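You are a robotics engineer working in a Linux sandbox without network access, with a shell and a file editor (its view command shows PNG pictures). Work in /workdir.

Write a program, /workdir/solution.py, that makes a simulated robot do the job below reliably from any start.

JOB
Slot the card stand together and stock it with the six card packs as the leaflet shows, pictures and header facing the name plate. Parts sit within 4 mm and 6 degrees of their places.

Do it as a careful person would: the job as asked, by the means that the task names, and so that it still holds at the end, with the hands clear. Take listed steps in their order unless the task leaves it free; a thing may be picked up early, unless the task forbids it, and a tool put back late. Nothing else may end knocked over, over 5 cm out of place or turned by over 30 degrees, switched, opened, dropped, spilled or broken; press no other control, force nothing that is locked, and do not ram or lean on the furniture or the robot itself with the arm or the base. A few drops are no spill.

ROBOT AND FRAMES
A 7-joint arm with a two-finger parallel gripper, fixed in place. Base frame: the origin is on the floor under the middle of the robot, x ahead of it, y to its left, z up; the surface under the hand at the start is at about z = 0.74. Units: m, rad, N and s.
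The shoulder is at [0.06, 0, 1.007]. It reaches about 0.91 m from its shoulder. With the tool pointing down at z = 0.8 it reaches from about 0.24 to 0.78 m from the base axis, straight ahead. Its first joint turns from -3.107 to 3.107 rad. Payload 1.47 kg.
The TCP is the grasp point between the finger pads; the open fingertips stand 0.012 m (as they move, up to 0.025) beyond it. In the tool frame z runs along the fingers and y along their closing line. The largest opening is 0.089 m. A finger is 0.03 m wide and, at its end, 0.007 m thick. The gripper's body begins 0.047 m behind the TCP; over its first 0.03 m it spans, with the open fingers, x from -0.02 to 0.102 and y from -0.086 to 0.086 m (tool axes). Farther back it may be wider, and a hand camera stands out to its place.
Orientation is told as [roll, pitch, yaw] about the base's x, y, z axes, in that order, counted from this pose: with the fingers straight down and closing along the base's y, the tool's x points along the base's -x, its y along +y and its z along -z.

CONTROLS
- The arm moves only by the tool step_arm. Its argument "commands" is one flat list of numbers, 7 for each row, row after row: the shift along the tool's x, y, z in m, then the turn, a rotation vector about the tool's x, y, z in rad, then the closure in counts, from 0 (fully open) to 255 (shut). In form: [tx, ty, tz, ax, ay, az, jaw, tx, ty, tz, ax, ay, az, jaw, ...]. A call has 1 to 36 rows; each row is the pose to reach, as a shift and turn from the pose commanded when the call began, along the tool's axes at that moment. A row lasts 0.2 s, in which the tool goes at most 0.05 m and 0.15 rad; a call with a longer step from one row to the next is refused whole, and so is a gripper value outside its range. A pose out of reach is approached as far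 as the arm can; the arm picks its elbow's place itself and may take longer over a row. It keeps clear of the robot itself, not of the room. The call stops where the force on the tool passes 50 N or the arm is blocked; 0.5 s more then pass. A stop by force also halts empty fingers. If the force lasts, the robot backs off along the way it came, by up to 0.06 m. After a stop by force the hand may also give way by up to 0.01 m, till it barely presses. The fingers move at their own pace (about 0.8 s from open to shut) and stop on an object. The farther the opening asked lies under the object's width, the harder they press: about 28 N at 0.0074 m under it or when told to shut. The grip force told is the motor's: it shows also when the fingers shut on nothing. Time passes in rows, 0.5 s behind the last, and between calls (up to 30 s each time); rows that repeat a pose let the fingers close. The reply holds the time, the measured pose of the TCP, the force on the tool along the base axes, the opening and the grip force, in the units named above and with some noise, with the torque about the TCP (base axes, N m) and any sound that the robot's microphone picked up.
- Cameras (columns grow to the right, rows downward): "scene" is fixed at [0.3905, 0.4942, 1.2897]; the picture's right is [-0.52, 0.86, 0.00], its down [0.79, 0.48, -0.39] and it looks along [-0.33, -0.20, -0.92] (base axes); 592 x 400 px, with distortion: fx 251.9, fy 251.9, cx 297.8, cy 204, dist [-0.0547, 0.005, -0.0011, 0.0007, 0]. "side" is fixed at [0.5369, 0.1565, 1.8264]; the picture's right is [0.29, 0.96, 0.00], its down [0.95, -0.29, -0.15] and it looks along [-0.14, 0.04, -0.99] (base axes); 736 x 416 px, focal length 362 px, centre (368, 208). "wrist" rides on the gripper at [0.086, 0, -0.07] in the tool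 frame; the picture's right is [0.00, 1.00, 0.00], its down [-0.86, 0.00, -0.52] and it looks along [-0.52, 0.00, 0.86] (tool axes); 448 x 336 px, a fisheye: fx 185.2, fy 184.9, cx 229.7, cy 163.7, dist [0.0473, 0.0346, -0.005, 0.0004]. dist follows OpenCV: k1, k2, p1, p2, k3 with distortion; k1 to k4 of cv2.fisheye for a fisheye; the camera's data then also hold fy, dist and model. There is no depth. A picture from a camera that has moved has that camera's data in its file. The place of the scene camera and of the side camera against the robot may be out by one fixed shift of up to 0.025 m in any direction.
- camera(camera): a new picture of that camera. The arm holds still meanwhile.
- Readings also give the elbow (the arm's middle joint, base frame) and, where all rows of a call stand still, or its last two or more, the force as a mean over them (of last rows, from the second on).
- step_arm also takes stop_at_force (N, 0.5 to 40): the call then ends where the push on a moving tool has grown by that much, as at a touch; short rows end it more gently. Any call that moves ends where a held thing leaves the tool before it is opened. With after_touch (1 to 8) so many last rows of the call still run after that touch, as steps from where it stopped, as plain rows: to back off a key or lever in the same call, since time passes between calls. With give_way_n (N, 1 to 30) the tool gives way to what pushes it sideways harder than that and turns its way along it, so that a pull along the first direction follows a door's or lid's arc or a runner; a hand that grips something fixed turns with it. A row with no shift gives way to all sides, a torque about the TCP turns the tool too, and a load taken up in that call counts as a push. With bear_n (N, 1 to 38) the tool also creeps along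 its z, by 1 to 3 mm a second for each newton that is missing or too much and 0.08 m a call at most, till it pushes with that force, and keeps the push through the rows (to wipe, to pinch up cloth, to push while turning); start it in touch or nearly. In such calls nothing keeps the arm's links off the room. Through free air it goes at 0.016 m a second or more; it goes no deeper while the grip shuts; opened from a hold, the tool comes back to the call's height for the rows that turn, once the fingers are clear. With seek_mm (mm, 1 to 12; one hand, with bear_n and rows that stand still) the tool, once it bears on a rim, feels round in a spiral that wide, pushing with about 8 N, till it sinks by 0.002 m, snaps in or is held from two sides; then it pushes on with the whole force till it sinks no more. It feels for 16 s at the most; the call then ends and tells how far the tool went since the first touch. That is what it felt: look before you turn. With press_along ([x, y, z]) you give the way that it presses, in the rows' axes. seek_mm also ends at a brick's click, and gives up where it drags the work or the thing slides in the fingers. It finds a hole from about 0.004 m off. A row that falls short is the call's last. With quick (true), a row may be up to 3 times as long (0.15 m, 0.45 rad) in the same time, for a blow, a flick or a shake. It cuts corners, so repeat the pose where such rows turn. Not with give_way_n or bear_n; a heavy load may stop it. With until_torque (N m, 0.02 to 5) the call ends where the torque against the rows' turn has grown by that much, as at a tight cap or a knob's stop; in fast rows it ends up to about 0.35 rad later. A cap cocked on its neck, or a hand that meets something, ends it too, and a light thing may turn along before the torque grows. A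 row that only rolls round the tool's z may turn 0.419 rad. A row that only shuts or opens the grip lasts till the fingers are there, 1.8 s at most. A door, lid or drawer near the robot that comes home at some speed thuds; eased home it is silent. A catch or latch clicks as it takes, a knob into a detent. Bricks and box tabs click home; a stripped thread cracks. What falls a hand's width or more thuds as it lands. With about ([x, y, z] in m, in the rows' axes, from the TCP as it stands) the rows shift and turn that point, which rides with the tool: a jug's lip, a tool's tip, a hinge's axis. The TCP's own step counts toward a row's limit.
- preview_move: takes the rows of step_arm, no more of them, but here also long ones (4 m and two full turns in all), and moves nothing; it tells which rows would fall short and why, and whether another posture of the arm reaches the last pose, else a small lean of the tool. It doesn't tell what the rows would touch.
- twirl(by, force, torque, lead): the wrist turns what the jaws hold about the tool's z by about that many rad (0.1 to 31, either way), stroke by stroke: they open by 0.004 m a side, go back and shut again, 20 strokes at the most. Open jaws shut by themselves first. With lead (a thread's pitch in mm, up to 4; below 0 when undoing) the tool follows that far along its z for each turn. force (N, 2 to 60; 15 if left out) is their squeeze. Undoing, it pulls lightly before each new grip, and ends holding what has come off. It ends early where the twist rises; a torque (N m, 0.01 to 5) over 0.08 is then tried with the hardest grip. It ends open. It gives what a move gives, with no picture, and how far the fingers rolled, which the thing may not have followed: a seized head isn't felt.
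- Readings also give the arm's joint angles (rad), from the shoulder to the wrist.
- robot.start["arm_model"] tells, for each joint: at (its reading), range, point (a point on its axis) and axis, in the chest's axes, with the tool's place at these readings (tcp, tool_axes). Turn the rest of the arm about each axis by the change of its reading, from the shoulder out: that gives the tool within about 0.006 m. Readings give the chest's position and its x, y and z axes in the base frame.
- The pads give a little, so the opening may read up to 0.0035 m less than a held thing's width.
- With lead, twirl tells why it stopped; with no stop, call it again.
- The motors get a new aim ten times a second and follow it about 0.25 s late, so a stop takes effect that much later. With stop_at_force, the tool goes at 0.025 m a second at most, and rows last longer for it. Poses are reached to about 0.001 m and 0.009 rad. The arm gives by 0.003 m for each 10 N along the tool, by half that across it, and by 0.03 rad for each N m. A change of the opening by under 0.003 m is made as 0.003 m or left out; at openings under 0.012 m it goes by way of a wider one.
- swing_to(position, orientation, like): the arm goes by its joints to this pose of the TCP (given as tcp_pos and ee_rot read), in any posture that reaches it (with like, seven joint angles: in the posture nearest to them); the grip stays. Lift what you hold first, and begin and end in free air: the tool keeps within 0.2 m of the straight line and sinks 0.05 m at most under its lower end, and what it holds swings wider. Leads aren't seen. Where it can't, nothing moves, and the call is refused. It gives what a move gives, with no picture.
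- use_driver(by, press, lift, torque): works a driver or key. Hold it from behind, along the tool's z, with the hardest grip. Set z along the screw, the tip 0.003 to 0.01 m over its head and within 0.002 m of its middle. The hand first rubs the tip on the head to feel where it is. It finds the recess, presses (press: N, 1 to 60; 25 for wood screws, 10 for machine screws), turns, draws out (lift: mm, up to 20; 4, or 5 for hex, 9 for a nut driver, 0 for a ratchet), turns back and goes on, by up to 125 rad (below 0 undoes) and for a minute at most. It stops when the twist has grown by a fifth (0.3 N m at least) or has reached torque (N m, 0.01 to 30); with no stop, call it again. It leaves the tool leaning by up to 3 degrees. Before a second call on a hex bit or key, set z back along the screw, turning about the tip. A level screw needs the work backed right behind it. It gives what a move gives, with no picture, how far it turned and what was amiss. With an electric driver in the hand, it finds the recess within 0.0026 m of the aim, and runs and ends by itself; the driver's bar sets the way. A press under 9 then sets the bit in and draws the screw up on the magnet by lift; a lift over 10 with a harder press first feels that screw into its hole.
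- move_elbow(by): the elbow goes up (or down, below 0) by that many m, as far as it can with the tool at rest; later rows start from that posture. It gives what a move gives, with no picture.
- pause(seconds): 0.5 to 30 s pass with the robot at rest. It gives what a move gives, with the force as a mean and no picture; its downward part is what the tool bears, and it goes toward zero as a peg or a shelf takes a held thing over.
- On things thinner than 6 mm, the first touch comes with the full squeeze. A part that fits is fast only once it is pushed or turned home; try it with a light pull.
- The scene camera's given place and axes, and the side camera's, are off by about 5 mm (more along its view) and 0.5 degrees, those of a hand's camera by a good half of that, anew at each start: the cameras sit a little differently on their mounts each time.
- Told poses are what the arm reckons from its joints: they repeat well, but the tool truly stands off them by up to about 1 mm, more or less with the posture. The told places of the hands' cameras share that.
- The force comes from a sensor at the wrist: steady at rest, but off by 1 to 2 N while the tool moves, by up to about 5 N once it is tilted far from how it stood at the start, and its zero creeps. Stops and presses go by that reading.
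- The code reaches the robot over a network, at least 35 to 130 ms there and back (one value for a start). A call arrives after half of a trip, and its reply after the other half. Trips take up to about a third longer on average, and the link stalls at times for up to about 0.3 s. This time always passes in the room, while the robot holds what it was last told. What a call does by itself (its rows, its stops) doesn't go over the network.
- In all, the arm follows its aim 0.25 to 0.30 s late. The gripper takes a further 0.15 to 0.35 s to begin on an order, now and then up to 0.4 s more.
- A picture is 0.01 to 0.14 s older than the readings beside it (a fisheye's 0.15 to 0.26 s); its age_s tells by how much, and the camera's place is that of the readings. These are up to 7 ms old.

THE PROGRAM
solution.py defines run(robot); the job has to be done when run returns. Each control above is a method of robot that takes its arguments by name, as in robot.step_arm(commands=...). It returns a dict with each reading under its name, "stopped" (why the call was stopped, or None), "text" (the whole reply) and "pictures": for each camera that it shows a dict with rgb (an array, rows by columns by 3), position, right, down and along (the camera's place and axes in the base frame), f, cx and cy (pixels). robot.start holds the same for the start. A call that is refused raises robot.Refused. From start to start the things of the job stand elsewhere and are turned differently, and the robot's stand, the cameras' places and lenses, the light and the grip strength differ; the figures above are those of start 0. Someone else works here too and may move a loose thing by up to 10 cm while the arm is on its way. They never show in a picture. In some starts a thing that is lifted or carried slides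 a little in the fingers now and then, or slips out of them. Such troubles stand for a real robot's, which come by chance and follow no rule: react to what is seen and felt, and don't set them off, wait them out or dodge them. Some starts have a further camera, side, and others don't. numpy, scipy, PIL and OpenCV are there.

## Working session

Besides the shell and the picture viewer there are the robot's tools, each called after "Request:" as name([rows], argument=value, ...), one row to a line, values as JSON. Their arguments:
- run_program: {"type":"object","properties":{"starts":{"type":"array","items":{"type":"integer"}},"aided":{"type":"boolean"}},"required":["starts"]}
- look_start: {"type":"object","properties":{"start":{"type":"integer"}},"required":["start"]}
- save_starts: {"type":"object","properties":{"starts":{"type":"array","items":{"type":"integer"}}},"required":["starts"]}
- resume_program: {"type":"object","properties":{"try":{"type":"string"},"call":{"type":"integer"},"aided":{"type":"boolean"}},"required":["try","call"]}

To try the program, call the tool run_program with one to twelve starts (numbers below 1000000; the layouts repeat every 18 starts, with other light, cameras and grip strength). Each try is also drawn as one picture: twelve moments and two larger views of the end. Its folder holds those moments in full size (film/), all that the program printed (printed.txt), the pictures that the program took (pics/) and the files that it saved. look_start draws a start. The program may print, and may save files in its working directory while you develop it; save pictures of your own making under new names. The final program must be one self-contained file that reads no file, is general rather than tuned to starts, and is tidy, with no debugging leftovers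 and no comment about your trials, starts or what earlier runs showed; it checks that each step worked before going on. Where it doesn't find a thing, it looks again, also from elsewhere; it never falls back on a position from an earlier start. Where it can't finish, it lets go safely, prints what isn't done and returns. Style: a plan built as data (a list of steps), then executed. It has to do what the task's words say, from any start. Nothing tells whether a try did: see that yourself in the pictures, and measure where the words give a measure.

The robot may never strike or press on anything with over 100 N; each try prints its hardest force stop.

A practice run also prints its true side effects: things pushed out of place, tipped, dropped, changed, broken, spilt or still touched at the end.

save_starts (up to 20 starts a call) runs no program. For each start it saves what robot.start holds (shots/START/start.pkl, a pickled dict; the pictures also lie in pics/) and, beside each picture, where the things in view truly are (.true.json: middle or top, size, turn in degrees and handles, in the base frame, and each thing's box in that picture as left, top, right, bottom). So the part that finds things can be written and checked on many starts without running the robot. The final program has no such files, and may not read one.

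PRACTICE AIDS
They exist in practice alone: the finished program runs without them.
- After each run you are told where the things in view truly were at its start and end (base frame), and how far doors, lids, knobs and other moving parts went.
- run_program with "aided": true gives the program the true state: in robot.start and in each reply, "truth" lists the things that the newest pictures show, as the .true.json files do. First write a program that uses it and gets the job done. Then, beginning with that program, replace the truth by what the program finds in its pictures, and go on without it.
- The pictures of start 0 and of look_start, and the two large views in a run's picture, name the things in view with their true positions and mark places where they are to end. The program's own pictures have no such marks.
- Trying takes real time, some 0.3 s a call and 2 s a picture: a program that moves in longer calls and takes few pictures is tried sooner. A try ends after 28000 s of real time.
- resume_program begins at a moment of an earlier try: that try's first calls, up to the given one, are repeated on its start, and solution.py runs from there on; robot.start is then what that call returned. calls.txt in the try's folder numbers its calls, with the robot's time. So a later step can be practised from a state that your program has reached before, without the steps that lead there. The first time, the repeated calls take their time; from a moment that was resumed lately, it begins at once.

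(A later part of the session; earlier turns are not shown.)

Request:
run_program(starts=[70,71,72,73,74,75,76,77,78,79], aided=true)

```text
start 70: the program ran to its end; ended at 1159 s after 519 calls; force stops 0; side effects: none; picture: runs/029_start70/film.png
truly, at the start (base frame, m): stand plinth middle [0.524, -0.015, 0.755], turned -90.0 degrees; stepped side middle [0.543, 0.235, 0.824], turned 180.0 degrees; stepped side middle [0.605, 0.234, 0.824], turned 180.0 degrees; low rail middle [0.406, 0.236, 0.771], turned -90.0 degrees; tall rail middle [0.451, 0.235, 0.788], turned -90.0 degrees; tall rail middle [0.496, 0.235, 0.788], turned -90.0 degrees; header panel middle [0.656, 0.234, 0.814], turned -90.0 degrees; divided shelf middle [0.614, -0.297, 0.772], turned 89.0 degrees; strawberry card pack middle [0.471, -0.237, 0.784], turned 95.0 degrees; strawberry card pack middle [0.42, -0.453, 0.75], turned -10.0 degrees; divided shelf middle [0.667, -0.266, 0.772], turned -90.0 degrees; sunflower card pack middle [0.541, -0.292, 0.784], turned -159.0 degrees; sunflower card pack middle [0.38, -0.296, 0.784], turned 103.0 degrees; divided shelf middle [0.664, -0.016, 0.772], turned -90.0 degrees; rose card pack middle [0.425, -0.257, 0.784], turned 95.0 degrees; rose card pack middle [0.551, -0.456, 0.75], turned -172.0 degrees
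truly, at the end (base frame, m): stand plinth middle [0.524, -0.015, 0.755], turned -90.0 degrees; stepped side middle [0.526, 0.066, 0.825], turned -90.0 degrees; stepped side middle [0.524, -0.096, 0.825], turned -90.0 degrees; low rail middle [0.472, -0.015, 0.786], turned -90.0 degrees; tall rail middle [0.508, -0.015, 0.803], turned 90.0 degrees; tall rail middle [0.543, -0.015, 0.837], turned 90.0 degrees; header panel middle [0.577, -0.016, 0.897], turned -90.0 degrees; divided shelf middle [0.526, -0.015, 0.83], turned -90.0 degrees; strawberry card pack middle [0.489, 0.028, 0.813], turned -90.0 degrees; strawberry card pack middle [0.488, -0.058, 0.813], turned -90.0 degrees; divided shelf middle [0.56, -0.015, 0.864], turned -91.0 degrees; sunflower card pack middle [0.525, -0.059, 0.847], turned -90.0 degrees; sunflower card pack middle [0.526, 0.028, 0.847], turned -90.0 degrees; divided shelf middle [0.491, -0.015, 0.796], turned -90.0 degrees; rose card pack middle [0.56, 0.028, 0.881], turned -91.0 degrees; rose card pack middle [0.56, -0.059, 0.881], turned -90.0 degrees
The stand is built and stocked.
t54 #9 TROUBLE the mat is nowhere to be seen None z1.096; t412 #56 TROUBLE the part slipped out of the fingers shelf z1.064; lose shelf; move shelf aside w4 lean 2>0; move shelf aside w4 lean 35>55; t543 #69 TROUBLE the part slipped out of the fingers shelf z1.033; lose shelf; move rose pack aside w76 lean 15>15; move rose pack aside w76 lean 35>55; move strawberry pack aside w76 lean 30>60; read turned strawberry pack; move strawberry pack aside w76 lean 35>55; move strawberry pack aside w76 lean 28>62; t1032 #121 TROUBLE the part slipped out of the fingers strawberry pack z0.903; lose strawberry pack; read turned strawberry pack; move strawberry pack aside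 w76 lean 35>55 | worst 2.1

start 71: the program ran to its end; ended at 637 s after 319 calls; force stops 0; side effects: none; picture: runs/029_start71/film.png
truly, at the start (base frame, m): stand plinth middle [0.554, 0.123, 0.755], turned 143.0 degrees; stepped side middle [0.393, 0.348, 0.824], turned -133.0 degrees; stepped side middle [0.436, 0.393, 0.824], turned -133.0 degrees; low rail middle [0.3, 0.249, 0.771], turned -43.0 degrees; tall rail middle [0.331, 0.282, 0.788], turned -43.0 degrees; tall rail middle [0.361, 0.315, 0.788], turned -43.0 degrees; header panel middle [0.471, 0.431, 0.814], turned -43.0 degrees; divided shelf middle [0.801, 0.051, 0.772], turned -43.0 degrees; strawberry card pack middle [0.684, -0.015, 0.784], turned -128.0 degrees; strawberry card pack middle [0.79, -0.157, 0.784], turned -145.0 degrees; divided shelf middle [0.926, 0.04, 0.772], turned 116.0 degrees; sunflower card pack middle [0.766, -0.02, 0.784], turned -12.0 degrees; sunflower card pack middle [0.62, -0.053, 0.784], turned -47.0 degrees; divided shelf middle [0.634, 0.251, 0.772], turned 133.0 degrees; rose card pack middle [0.762, -0.117, 0.784], turned -137.0 degrees; rose card pack middle [0.68, -0.111, 0.784], turned 30.0 degrees
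truly, at the end (base frame, m): stand plinth middle [0.554, 0.123, 0.755], turned 143.0 degrees; stepped side middle [0.619, 0.073, 0.825], turned 143.0 degrees; stepped side middle [0.49, 0.172, 0.825], turned 143.0 degrees; low rail middle [0.586, 0.164, 0.786], turned 143.0 degrees; tall rail middle [0.565, 0.136, 0.803], turned -37.0 degrees; tall rail middle [0.543, 0.108, 0.837], turned -37.0 degrees; header panel middle [0.522, 0.081, 0.897], turned 143.0 degrees; divided shelf middle [0.575, 0.149, 0.796], turned 143.0 degrees; strawberry card pack middle [0.542, 0.178, 0.813], turned 142.0 degrees; strawberry card pack middle [0.609, 0.123, 0.813], turned 142.0 degrees; divided shelf middle [0.533, 0.095, 0.864], turned -38.0 degrees; sunflower card pack middle [0.52, 0.149, 0.847], turned 143.0 degrees; sunflower card pack middle [0.588, 0.096, 0.847], turned 142.0 degrees; divided shelf middle [0.554, 0.122, 0.83], turned 143.0 degrees; rose card pack middle [0.499, 0.121, 0.881], turned 143.0 degrees; rose card pack middle [0.567, 0.069, 0.881], turned 143.0 degrees
The stand is built and stocked.
move shelf aside w4 lean 45>45 | worst 1.7

start 72: the program ran to its end; ended at 750 s after 371 calls; force stops 0; side effects: none; picture: runs/029_start72/film.png
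truly, at the start (base frame, m): stand plinth middle [0.458, 0.323, 0.755], turned 149.0 degrees; stepped side middle [0.274, 0.508, 0.824], turned -135.0 degrees; stepped side middle [0.318, 0.552, 0.824], turned -135.0 degrees; low rail middle [0.178, 0.411, 0.771], turned -45.0 degrees; tall rail middle [0.21, 0.443, 0.788], turned -45.0 degrees; tall rail middle [0.241, 0.475, 0.788], turned -45.0 degrees; header panel middle [0.354, 0.589, 0.814], turned -45.0 degrees; divided shelf middle [0.675, 0.202, 0.772], turned -45.0 degrees; strawberry card pack middle [0.537, 0.148, 0.784], turned -42.0 degrees; strawberry card pack middle [0.574, 0.021, 0.784], turned -49.0 degrees; divided shelf middle [0.807, 0.273, 0.772], turned 7.0 degrees; sunflower card pack middle [0.665, 0.114, 0.784], turned -42.0 degrees; sunflower card pack middle [0.653, 0.047, 0.784], turned -71.0 degrees; divided shelf middle [0.539, 0.42, 0.772], turned -45.0 degrees; rose card pack middle [0.583, 0.195, 0.784], turned -42.0 degrees; rose card pack middle [0.581, -0.047, 0.784], turned -58.0 degrees
truly, at the end (base frame, m): stand plinth middle [0.458, 0.323, 0.755], turned 149.0 degrees; stepped side middle [0.527, 0.281, 0.825], turned 149.0 degrees; stepped side middle [0.388, 0.364, 0.825], turned 149.0 degrees; low rail middle [0.485, 0.368, 0.786], turned -31.0 degrees; tall rail middle [0.467, 0.338, 0.803], turned -31.0 degrees; tall rail middle [0.449, 0.308, 0.837], turned -31.0 degrees; header panel middle [0.431, 0.278, 0.897], turned 149.0 degrees; divided shelf middle [0.439, 0.293, 0.864], turned 149.0 degrees; strawberry card pack middle [0.513, 0.332, 0.813], turned 150.0 degrees; strawberry card pack middle [0.439, 0.376, 0.813], turned 149.0 degrees; divided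 shelf middle [0.475, 0.353, 0.796], turned 150.0 degrees; sunflower card pack middle [0.495, 0.301, 0.847], turned 149.0 degrees; sunflower card pack middle [0.42, 0.346, 0.847], turned 149.0 degrees; divided shelf middle [0.457, 0.323, 0.83], turned -31.0 degrees; rose card pack middle [0.403, 0.316, 0.881], turned 149.0 degrees; rose card pack middle [0.477, 0.271, 0.881], turned 150.0 degrees
The stand is built and stocked.
lose strawberry pack; t292 #42 TROUBLE the strawberry pack is not where it was None z0.860; lose strawberry pack; t319 #46 TROUBLE the strawberry pack is not where it was None z0.859; move shelf aside w29 lean 25>25; move rose pack aside w20 lean 0>0 | worst 1.7

start 73: the program ran to its end; ended at 726 s after 358 calls; force stops 0; side effects: none; picture: runs/029_start73/film.png
truly, at the start (base frame, m): stand plinth middle [0.249, 0.343, 0.755], turned -141.0 degrees; stepped side middle [0.088, 0.597, 0.824], turned -131.0 degrees; stepped side middle [0.129, 0.644, 0.824], turned -131.0 degrees; low rail middle [-0.002, 0.494, 0.771], turned -41.0 degrees; tall rail middle [0.027, 0.528, 0.788], turned -41.0 degrees; tall rail middle [0.057, 0.562, 0.788], turned -41.0 degrees; header panel middle [0.162, 0.682, 0.814], turned -41.0 degrees; divided shelf middle [0.514, 0.302, 0.772], turned -38.0 degrees; strawberry card pack middle [0.371, 0.253, 0.784], turned -38.0 degrees; strawberry card pack middle [0.448, 0.076, 0.784], turned 82.0 degrees; divided shelf middle [0.588, 0.32, 0.772], turned -46.0 degrees; sunflower card pack middle [0.474, 0.241, 0.784], turned -125.0 degrees; sunflower card pack middle [0.34, 0.178, 0.784], turned -13.0 degrees; divided shelf middle [0.349, 0.566, 0.772], turned -40.0 degrees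; rose card pack middle [0.536, 0.172, 0.784], turned 120.0 degrees; rose card pack middle [0.612, 0.392, 0.784], turned 148.0 degrees
truly, at the end (base frame, m): stand plinth middle [0.249, 0.343, 0.755], turned -141.0 degrees; stepped side middle [0.313, 0.394, 0.825], turned -141.0 degrees; stepped side middle [0.187, 0.292, 0.825], turned -141.0 degrees; low rail middle [0.217, 0.383, 0.786], turned 39.0 degrees; tall rail middle [0.239, 0.356, 0.803], turned -141.0 degrees; tall rail middle [0.261, 0.329, 0.837], turned 39.0 degrees; header panel middle [0.283, 0.302, 0.897], turned -141.0 degrees; divided shelf middle [0.272, 0.315, 0.864], turned 39.0 degrees; strawberry card pack middle [0.196, 0.342, 0.813], turned -141.0 degrees; strawberry card pack middle [0.261, 0.398, 0.813], turned -141.0 degrees; divided shelf middle [0.25, 0.342, 0.83], turned 39.0 degrees; sunflower card pack middle [0.217, 0.315, 0.847], turned -141.0 degrees; sunflower card pack middle [0.283, 0.37, 0.847], turned -141.0 degrees; divided shelf middle [0.229, 0.371, 0.796], turned -141.0 degrees; rose card pack middle [0.306, 0.343, 0.881], turned -141.0 degrees; rose card pack middle [0.239, 0.288, 0.881], turned -141.0 degrees
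The stand is built and stocked.
t298 #43 TROUBLE the part slipped out of the fingers shelf z0.975; lose shelf; move shelf aside w4 lean 63>60; move shelf aside w4 lean 28>62 | worst 1.8

start 74: the program ran to its end; ended at 1662 s after 647 calls; force stops 0; side effects: stand sunflower2 on the floor; picture: runs/029_start74/film.png
truly, at the start (base frame, m): stand plinth middle [0.53, 0.276, 0.755], turned -45.0 degrees; stepped side middle [0.365, 0.464, 0.824], turned -135.0 degrees; stepped side middle [0.409, 0.508, 0.824], turned -135.0 degrees; low rail middle [0.269, 0.368, 0.771], turned -45.0 degrees; tall rail middle [0.301, 0.4, 0.788], turned -45.0 degrees; tall rail middle [0.332, 0.431, 0.788], turned -45.0 degrees; header panel middle [0.445, 0.544, 0.814], turned -45.0 degrees; divided shelf middle [0.764, 0.156, 0.772], turned -45.0 degrees; strawberry card pack middle [0.758, -0.031, 0.784], turned 110.0 degrees; strawberry card pack middle [0.731, -0.146, 0.75], turned -157.0 degrees; divided shelf middle [0.802, 0.035, 0.772], turned 145.0 degrees; sunflower card pack middle [0.887, 0.194, 0.784], turned -26.0 degrees; sunflower card pack middle [0.632, -0.038, 0.784], turned -79.0 degrees; divided shelf middle [0.629, 0.375, 0.772], turned -45.0 degrees; rose card pack middle [0.672, 0.148, 0.784], turned -42.0 degrees; rose card pack middle [0.692, 0.035, 0.784], turned 120.0 degrees
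truly, at the end (base frame, m): stand plinth middle [0.53, 0.276, 0.755], turned -45.0 degrees; stepped side middle [0.474, 0.333, 0.825], turned -45.0 degrees; stepped side middle [0.588, 0.219, 0.825], turned -45.0 degrees; low rail middle [0.494, 0.239, 0.786], turned -45.0 degrees; tall rail middle [0.519, 0.264, 0.803], turned 135.0 degrees; tall rail middle [0.544, 0.289, 0.837], turned 135.0 degrees; header panel middle [0.568, 0.313, 0.897], turned -45.0 degrees; divided shelf middle [0.556, 0.302, 0.864], turned -45.0 degrees; strawberry card pack middle [0.758, -0.031, 0.784], turned 110.0 degrees; strawberry card pack middle [0.731, -0.146, 0.75], turned -157.0 degrees; divided shelf middle [0.531, 0.277, 0.83], turned 135.0 degrees; sunflower card pack middle [0.5, 0.307, 0.847], turned -45.0 degrees; sunflower card pack middle [0.336, -0.467, 0.01], turned -48.0 degrees; divided shelf middle [0.506, 0.252, 0.796], turned 135.0 degrees; rose card pack middle [0.525, 0.332, 0.881], turned -45.0 degrees; rose card pack middle [0.586, 0.27, 0.881], turned -45.0 degrees
Stopped at: install sunflower pack, because no sunflower pack can be taken.
Not in place: sunflower pack, strawberry pack, strawberry pack
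move sunflower pack aside w20 lean 45>45; move rose pack aside w20 lean 0>0; t494 #61 TROUBLE the part slipped out of the fingers rose pack z0.918; lose rose pack; lose sunflower pack; read turned rose pack; move rose pack aside w76 lean 28>62; t748 #94 TROUBLE no sunflower pack can be taken None z0.926; t856 #113 TROUBLE no sunflower pack can be taken None z1.036; t984 #132 TROUBLE no sunflower pack can be taken None z1.035; t1116 #151 TROUBLE no sunflower pack can be taken None z1.036; t1247 #170 TROUBLE no sunflower pack can be taken None z1.036; t1377 #189 TROUBLE no sunflower pack can be taken None z1.036; t1507 #208 TROUBLE no sunflower pack can be taken None z1.036 | worst 1.8

start 75: the program ran to its end; ended at 652 s after 316 calls; force stops 0; side effects: none; picture: runs/029_start75/film.png
truly, at the start (base frame, m): stand plinth middle [0.46, 0.205, 0.755], turned -45.0 degrees; stepped side middle [0.295, 0.393, 0.824], turned -135.0 degrees; stepped side middle [0.338, 0.437, 0.824], turned -135.0 degrees; low rail middle [0.198, 0.297, 0.771], turned -45.0 degrees; tall rail middle [0.23, 0.329, 0.788], turned -45.0 degrees; tall rail middle [0.262, 0.361, 0.788], turned -45.0 degrees; header panel middle [0.375, 0.474, 0.814], turned -45.0 degrees; divided shelf middle [0.693, 0.085, 0.772], turned -45.0 degrees; strawberry card pack middle [0.555, 0.032, 0.784], turned -42.0 degrees; strawberry card pack middle [0.631, 0.012, 0.784], turned -53.0 degrees; divided shelf middle [0.803, 0.147, 0.772], turned -142.0 degrees; sunflower card pack middle [0.783, -0.002, 0.784], turned 73.0 degrees; sunflower card pack middle [0.681, -0.029, 0.784], turned -131.0 degrees; divided shelf middle [0.62, 0.226, 0.772], turned 136.0 degrees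; rose card pack middle [0.485, -0.048, 0.784], turned -49.0 degrees; rose card pack middle [0.718, -0.082, 0.784], turned -145.0 degrees
truly, at the end (base frame, m): stand plinth middle [0.46, 0.206, 0.755], turned -45.0 degrees; stepped side middle [0.403, 0.263, 0.825], turned -45.0 degrees; stepped side middle [0.518, 0.149, 0.825], turned -45.0 degrees; low rail middle [0.423, 0.169, 0.786], turned 135.0 degrees; tall rail middle [0.448, 0.194, 0.803], turned 135.0 degrees; tall rail middle [0.473, 0.219, 0.837], turned -45.0 degrees; header panel middle [0.498, 0.243, 0.897], turned -45.0 degrees; divided shelf middle [0.486, 0.231, 0.864], turned -45.0 degrees; strawberry card pack middle [0.405, 0.211, 0.813], turned -45.0 degrees; strawberry card pack middle [0.466, 0.15, 0.813], turned -45.0 degrees; divided shelf middle [0.437, 0.181, 0.796], turned 135.0 degrees; sunflower card pack middle [0.491, 0.174, 0.847], turned -45.0 degrees; sunflower card pack middle [0.429, 0.236, 0.847], turned -45.0 degrees; divided shelf middle [0.461, 0.207, 0.83], turned -45.0 degrees; rose card pack middle [0.455, 0.261, 0.881], turned -45.0 degrees; rose card pack middle [0.517, 0.2, 0.881], turned -45.0 degrees
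The stand is built and stocked.
move shelf aside w29 lean 15>15 | worst 2.7

start 76: the program ran to its end; ended at 697 s after 361 calls; force stops 0; side effects: none; picture: runs/029_start76/film.png
truly, at the start (base frame, m): stand plinth middle [0.495, 0.265, 0.755], turned 56.0 degrees; stepped side middle [0.368, 0.431, 0.824], turned -135.0 degrees; stepped side middle [0.412, 0.475, 0.824], turned -135.0 degrees; low rail middle [0.272, 0.335, 0.771], turned -45.0 degrees; tall rail middle [0.304, 0.366, 0.788], turned -45.0 degrees; tall rail middle [0.336, 0.398, 0.788], turned -45.0 degrees; header panel middle [0.448, 0.512, 0.814], turned -45.0 degrees; divided shelf middle [0.768, 0.124, 0.772], turned -45.0 degrees; strawberry card pack middle [0.63, 0.07, 0.784], turned -42.0 degrees; strawberry card pack middle [0.632, -0.038, 0.784], turned -115.0 degrees; divided shelf middle [0.881, 0.161, 0.772], turned 17.0 degrees; sunflower card pack middle [0.757, 0.035, 0.784], turned -42.0 degrees; sunflower card pack middle [0.757, -0.036, 0.784], turned 126.0 degrees; divided shelf middle [0.679, 0.247, 0.772], turned 44.0 degrees; rose card pack middle [0.676, 0.116, 0.784], turned -42.0 degrees; rose card pack middle [0.722, -0.096, 0.784], turned -129.0 degrees
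truly, at the end (base frame, m): stand plinth middle [0.495, 0.265, 0.755], turned 56.0 degrees; stepped side middle [0.45, 0.198, 0.825], turned 56.0 degrees; stepped side middle [0.541, 0.332, 0.825], turned 56.0 degrees; low rail middle [0.539, 0.235, 0.786], turned 55.0 degrees; tall rail middle [0.51, 0.255, 0.803], turned -124.0 degrees; tall rail middle [0.481, 0.275, 0.837], turned -124.0 degrees; header panel middle [0.452, 0.295, 0.897], turned 55.0 degrees; divided shelf middle [0.496, 0.266, 0.83], turned 55.0 degrees; strawberry card pack middle [0.55, 0.281, 0.813], turned 56.0 degrees; strawberry card pack middle [0.502, 0.21, 0.813], turned 56.0 degrees; divided shelf middle [0.525, 0.246, 0.796], turned 55.0 degrees; sunflower card pack middle [0.472, 0.23, 0.847], turned 56.0 degrees; sunflower card pack middle [0.521, 0.3, 0.847], turned 56.0 degrees; divided shelf middle [0.467, 0.286, 0.864], turned 55.0 degrees; rose card pack middle [0.443, 0.249, 0.881], turned 56.0 degrees; rose card pack middle [0.492, 0.321, 0.881], turned 56.0 degrees
The stand is built and stocked.
lose shelf; t115 #16 TROUBLE the shelf is not where it was None z0.913; lose shelf; t286 #41 TROUBLE the shelf is not where it was None z0.858; move shelf aside w29 lean 35>35; lose shelf; t380 #55 TROUBLE the shelf is not where it was None z0.832; move shelf aside w29 lean 35>35 | worst 1.9

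start 77: the program ran to its end; ended at 632 s after 310 calls; force stops 0; side effects: none; picture: runs/029_start77/film.png
truly, at the start (base frame, m): stand plinth middle [0.395, 0.319, 0.755], turned -155.0 degrees; stepped side middle [0.259, 0.5, 0.824], turned -135.0 degrees; stepped side middle [0.303, 0.543, 0.824], turned -135.0 degrees; low rail middle [0.163, 0.403, 0.771], turned -45.0 degrees; tall rail middle [0.194, 0.435, 0.788], turned -45.0 degrees; tall rail middle [0.226, 0.467, 0.788], turned -45.0 degrees; header panel middle [0.339, 0.58, 0.814], turned -45.0 degrees; divided shelf middle [0.63, 0.2, 0.772], turned 146.0 degrees; strawberry card pack middle [0.52, 0.138, 0.784], turned -42.0 degrees; strawberry card pack middle [0.615, -0.035, 0.784], turned 113.0 degrees; divided shelf middle [0.704, 0.237, 0.772], turned -45.0 degrees; sunflower card pack middle [0.789, 0.26, 0.784], turned -92.0 degrees; sunflower card pack middle [0.474, 0.092, 0.784], turned -49.0 degrees; divided shelf middle [0.523, 0.41, 0.772], turned -45.0 degrees; rose card pack middle [0.566, 0.184, 0.784], turned -42.0 degrees; rose card pack middle [0.73, 0.078, 0.784], turned -153.0 degrees
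truly, at the end (base frame, m): stand plinth middle [0.395, 0.319, 0.755], turned -155.0 degrees; stepped side middle [0.469, 0.353, 0.825], turned -155.0 degrees; stepped side middle [0.322, 0.285, 0.825], turned -155.0 degrees; low rail middle [0.374, 0.366, 0.786], turned -155.0 degrees; tall rail middle [0.388, 0.334, 0.803], turned 25.0 degrees; tall rail middle [0.403, 0.302, 0.837], turned -155.0 degrees; header panel middle [0.418, 0.271, 0.897], turned -155.0 degrees; divided shelf middle [0.411, 0.286, 0.864], turned 25.0 degrees; strawberry card pack middle [0.342, 0.333, 0.813], turned -155.0 degrees; strawberry card pack middle [0.42, 0.368, 0.813], turned -155.0 degrees; divided shelf middle [0.396, 0.318, 0.83], turned 25.0 degrees; sunflower card pack middle [0.356, 0.301, 0.847], turned -155.0 degrees; sunflower card pack middle [0.434, 0.337, 0.847], turned -155.0 degrees; divided shelf middle [0.381, 0.35, 0.796], turned 25.0 degrees; rose card pack middle [0.449, 0.306, 0.881], turned -155.0 degrees; rose card pack middle [0.371, 0.269, 0.881], turned -155.0 degrees
The stand is built and stocked.
 | worst 2.1

start 78: the program ran to its end; ended at 787 s after 376 calls; force stops 0; side effects: none; picture: runs/029_start78/film.png
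truly, at the start (base frame, m): stand plinth middle [0.391, 0.175, 0.755], turned 149.0 degrees; stepped side middle [0.287, 0.416, 0.824], turned -135.0 degrees; stepped side middle [0.331, 0.46, 0.824], turned -135.0 degrees; low rail middle [0.191, 0.32, 0.771], turned -45.0 degrees; tall rail middle [0.222, 0.351, 0.788], turned -45.0 degrees; tall rail middle [0.254, 0.383, 0.788], turned -45.0 degrees; header panel middle [0.368, 0.496, 0.814], turned -45.0 degrees; divided shelf middle [0.685, 0.107, 0.772], turned -45.0 degrees; strawberry card pack middle [0.604, 0.064, 0.784], turned -114.0 degrees; strawberry card pack middle [0.598, -0.092, 0.784], turned 120.0 degrees; divided shelf middle [0.731, 0.153, 0.772], turned -45.0 degrees; sunflower card pack middle [0.747, -0.021, 0.784], turned 48.0 degrees; sunflower card pack middle [0.674, 0.001, 0.784], turned 131.0 degrees; divided shelf middle [0.551, 0.326, 0.772], turned -45.0 degrees; rose card pack middle [0.798, 0.154, 0.784], turned 126.0 degrees; rose card pack middle [0.542, 0.0, 0.784], turned -63.0 degrees
truly, at the end (base frame, m): stand plinth middle [0.391, 0.175, 0.755], turned 149.0 degrees; stepped side middle [0.461, 0.134, 0.825], turned 149.0 degrees; stepped side middle [0.322, 0.217, 0.825], turned 149.0 degrees; low rail middle [0.418, 0.22, 0.786], turned -31.0 degrees; tall rail middle [0.4, 0.19, 0.803], turned -31.0 degrees; tall rail middle [0.382, 0.16, 0.837], turned -31.0 degrees; header panel middle [0.364, 0.13, 0.897], turned 149.0 degrees; divided shelf middle [0.372, 0.145, 0.864], turned 149.0 degrees; strawberry card pack middle [0.447, 0.185, 0.813], turned 149.0 degrees; strawberry card pack middle [0.372, 0.229, 0.813], turned 149.0 degrees; divided shelf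 middle [0.408, 0.205, 0.796], turned 149.0 degrees; sunflower card pack middle [0.354, 0.199, 0.847], turned 149.0 degrees; sunflower card pack middle [0.429, 0.153, 0.847], turned 149.0 degrees; divided shelf middle [0.391, 0.175, 0.83], turned -31.0 degrees; rose card pack middle [0.336, 0.168, 0.881], turned 150.0 degrees; rose card pack middle [0.409, 0.124, 0.881], turned 149.0 degrees
The stand is built and stocked.
move rose pack aside w76 lean 15>15; t518 #66 TROUBLE the part slipped out of the fingers sunflower pack z0.977; lose sunflower pack; move sunflower pack aside w20 lean 0>0; read turned sunflower pack; move sunflower pack aside w20 lean 35>55 | worst 2.4

start 79: the program ran to its end; ended at 687 s after 233 calls; force stops 0; side effects: none; picture: runs/029_start79/film.png
truly, at the start (base frame, m): stand plinth middle [0.486, 0.253, 0.755], turned -41.0 degrees; stepped side middle [0.39, 0.484, 0.824], turned -137.0 degrees; stepped side middle [0.435, 0.527, 0.824], turned -137.0 degrees; low rail middle [0.291, 0.39, 0.771], turned -47.0 degrees; tall rail middle [0.323, 0.421, 0.788], turned -47.0 degrees; tall rail middle [0.356, 0.452, 0.788], turned -47.0 degrees; header panel middle [0.472, 0.562, 0.814], turned -47.0 degrees; divided shelf middle [0.78, 0.165, 0.772], turned -47.0 degrees; strawberry card pack middle [0.863, 0.063, 0.784], turned 7.0 degrees; strawberry card pack middle [0.634, 0.015, 0.784], turned -52.0 degrees; divided shelf middle [0.91, 0.187, 0.772], turned -93.0 degrees; sunflower card pack middle [0.696, 0.067, 0.784], turned 43.0 degrees; sunflower card pack middle [0.676, 0.145, 0.784], turned -143.0 degrees; divided shelf middle [0.604, 0.38, 0.772], turned 91.0 degrees; rose card pack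 middle [0.685, -0.096, 0.784], turned 124.0 degrees; rose card pack middle [0.741, -0.053, 0.784], turned 55.0 degrees
truly, at the end (base frame, m): stand plinth middle [0.486, 0.253, 0.755], turned -41.0 degrees; stepped side middle [0.426, 0.307, 0.825], turned -41.0 degrees; stepped side middle [0.547, 0.199, 0.825], turned -41.0 degrees; low rail middle [0.452, 0.214, 0.786], turned 139.0 degrees; tall rail middle [0.474, 0.24, 0.803], turned 139.0 degrees; tall rail middle [0.498, 0.266, 0.837], turned 139.0 degrees; header panel middle [0.521, 0.293, 0.897], turned -41.0 degrees; divided shelf middle [0.51, 0.28, 0.864], turned -41.0 degrees; strawberry card pack middle [0.863, 0.063, 0.784], turned 7.0 degrees; strawberry card pack middle [0.634, 0.015, 0.784], turned -52.0 degrees; divided shelf middle [0.932, 0.26, 0.772], turned -93.0 degrees; sunflower card pack middle [0.696, 0.067, 0.784], turned 43.0 degrees; sunflower card pack middle [0.676, 0.145, 0.784], turned -143.0 degrees; divided shelf middle [0.487, 0.253, 0.83], turned -41.0 degrees; rose card pack middle [0.685, -0.096, 0.784], turned 124.0 degrees; rose card pack middle [0.741, -0.053, 0.784], turned 55.0 degrees
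Stopped at: install shelf, because no shelf can be taken.
Not in place: shelf, rose pack, rose pack, sunflower pack, sunflower pack, strawberry pack, strawberry pack
move shelf aside w4 lean 45>45; lose shelf; t355 #47 TROUBLE the shelf is not where it was None z0.833; t373 #50 TROUBLE no shelf can be taken None z0.960; t419 #53 TROUBLE no shelf can be taken None z0.960; t466 #56 TROUBLE no shelf can be taken None z0.960; t512 #59 TROUBLE no shelf can be taken None z0.960; t558 #62 TROUBLE no shelf can be taken None z0.960; t605 #65 TROUBLE no shelf can be taken None z0.961 | worst 1.2
```

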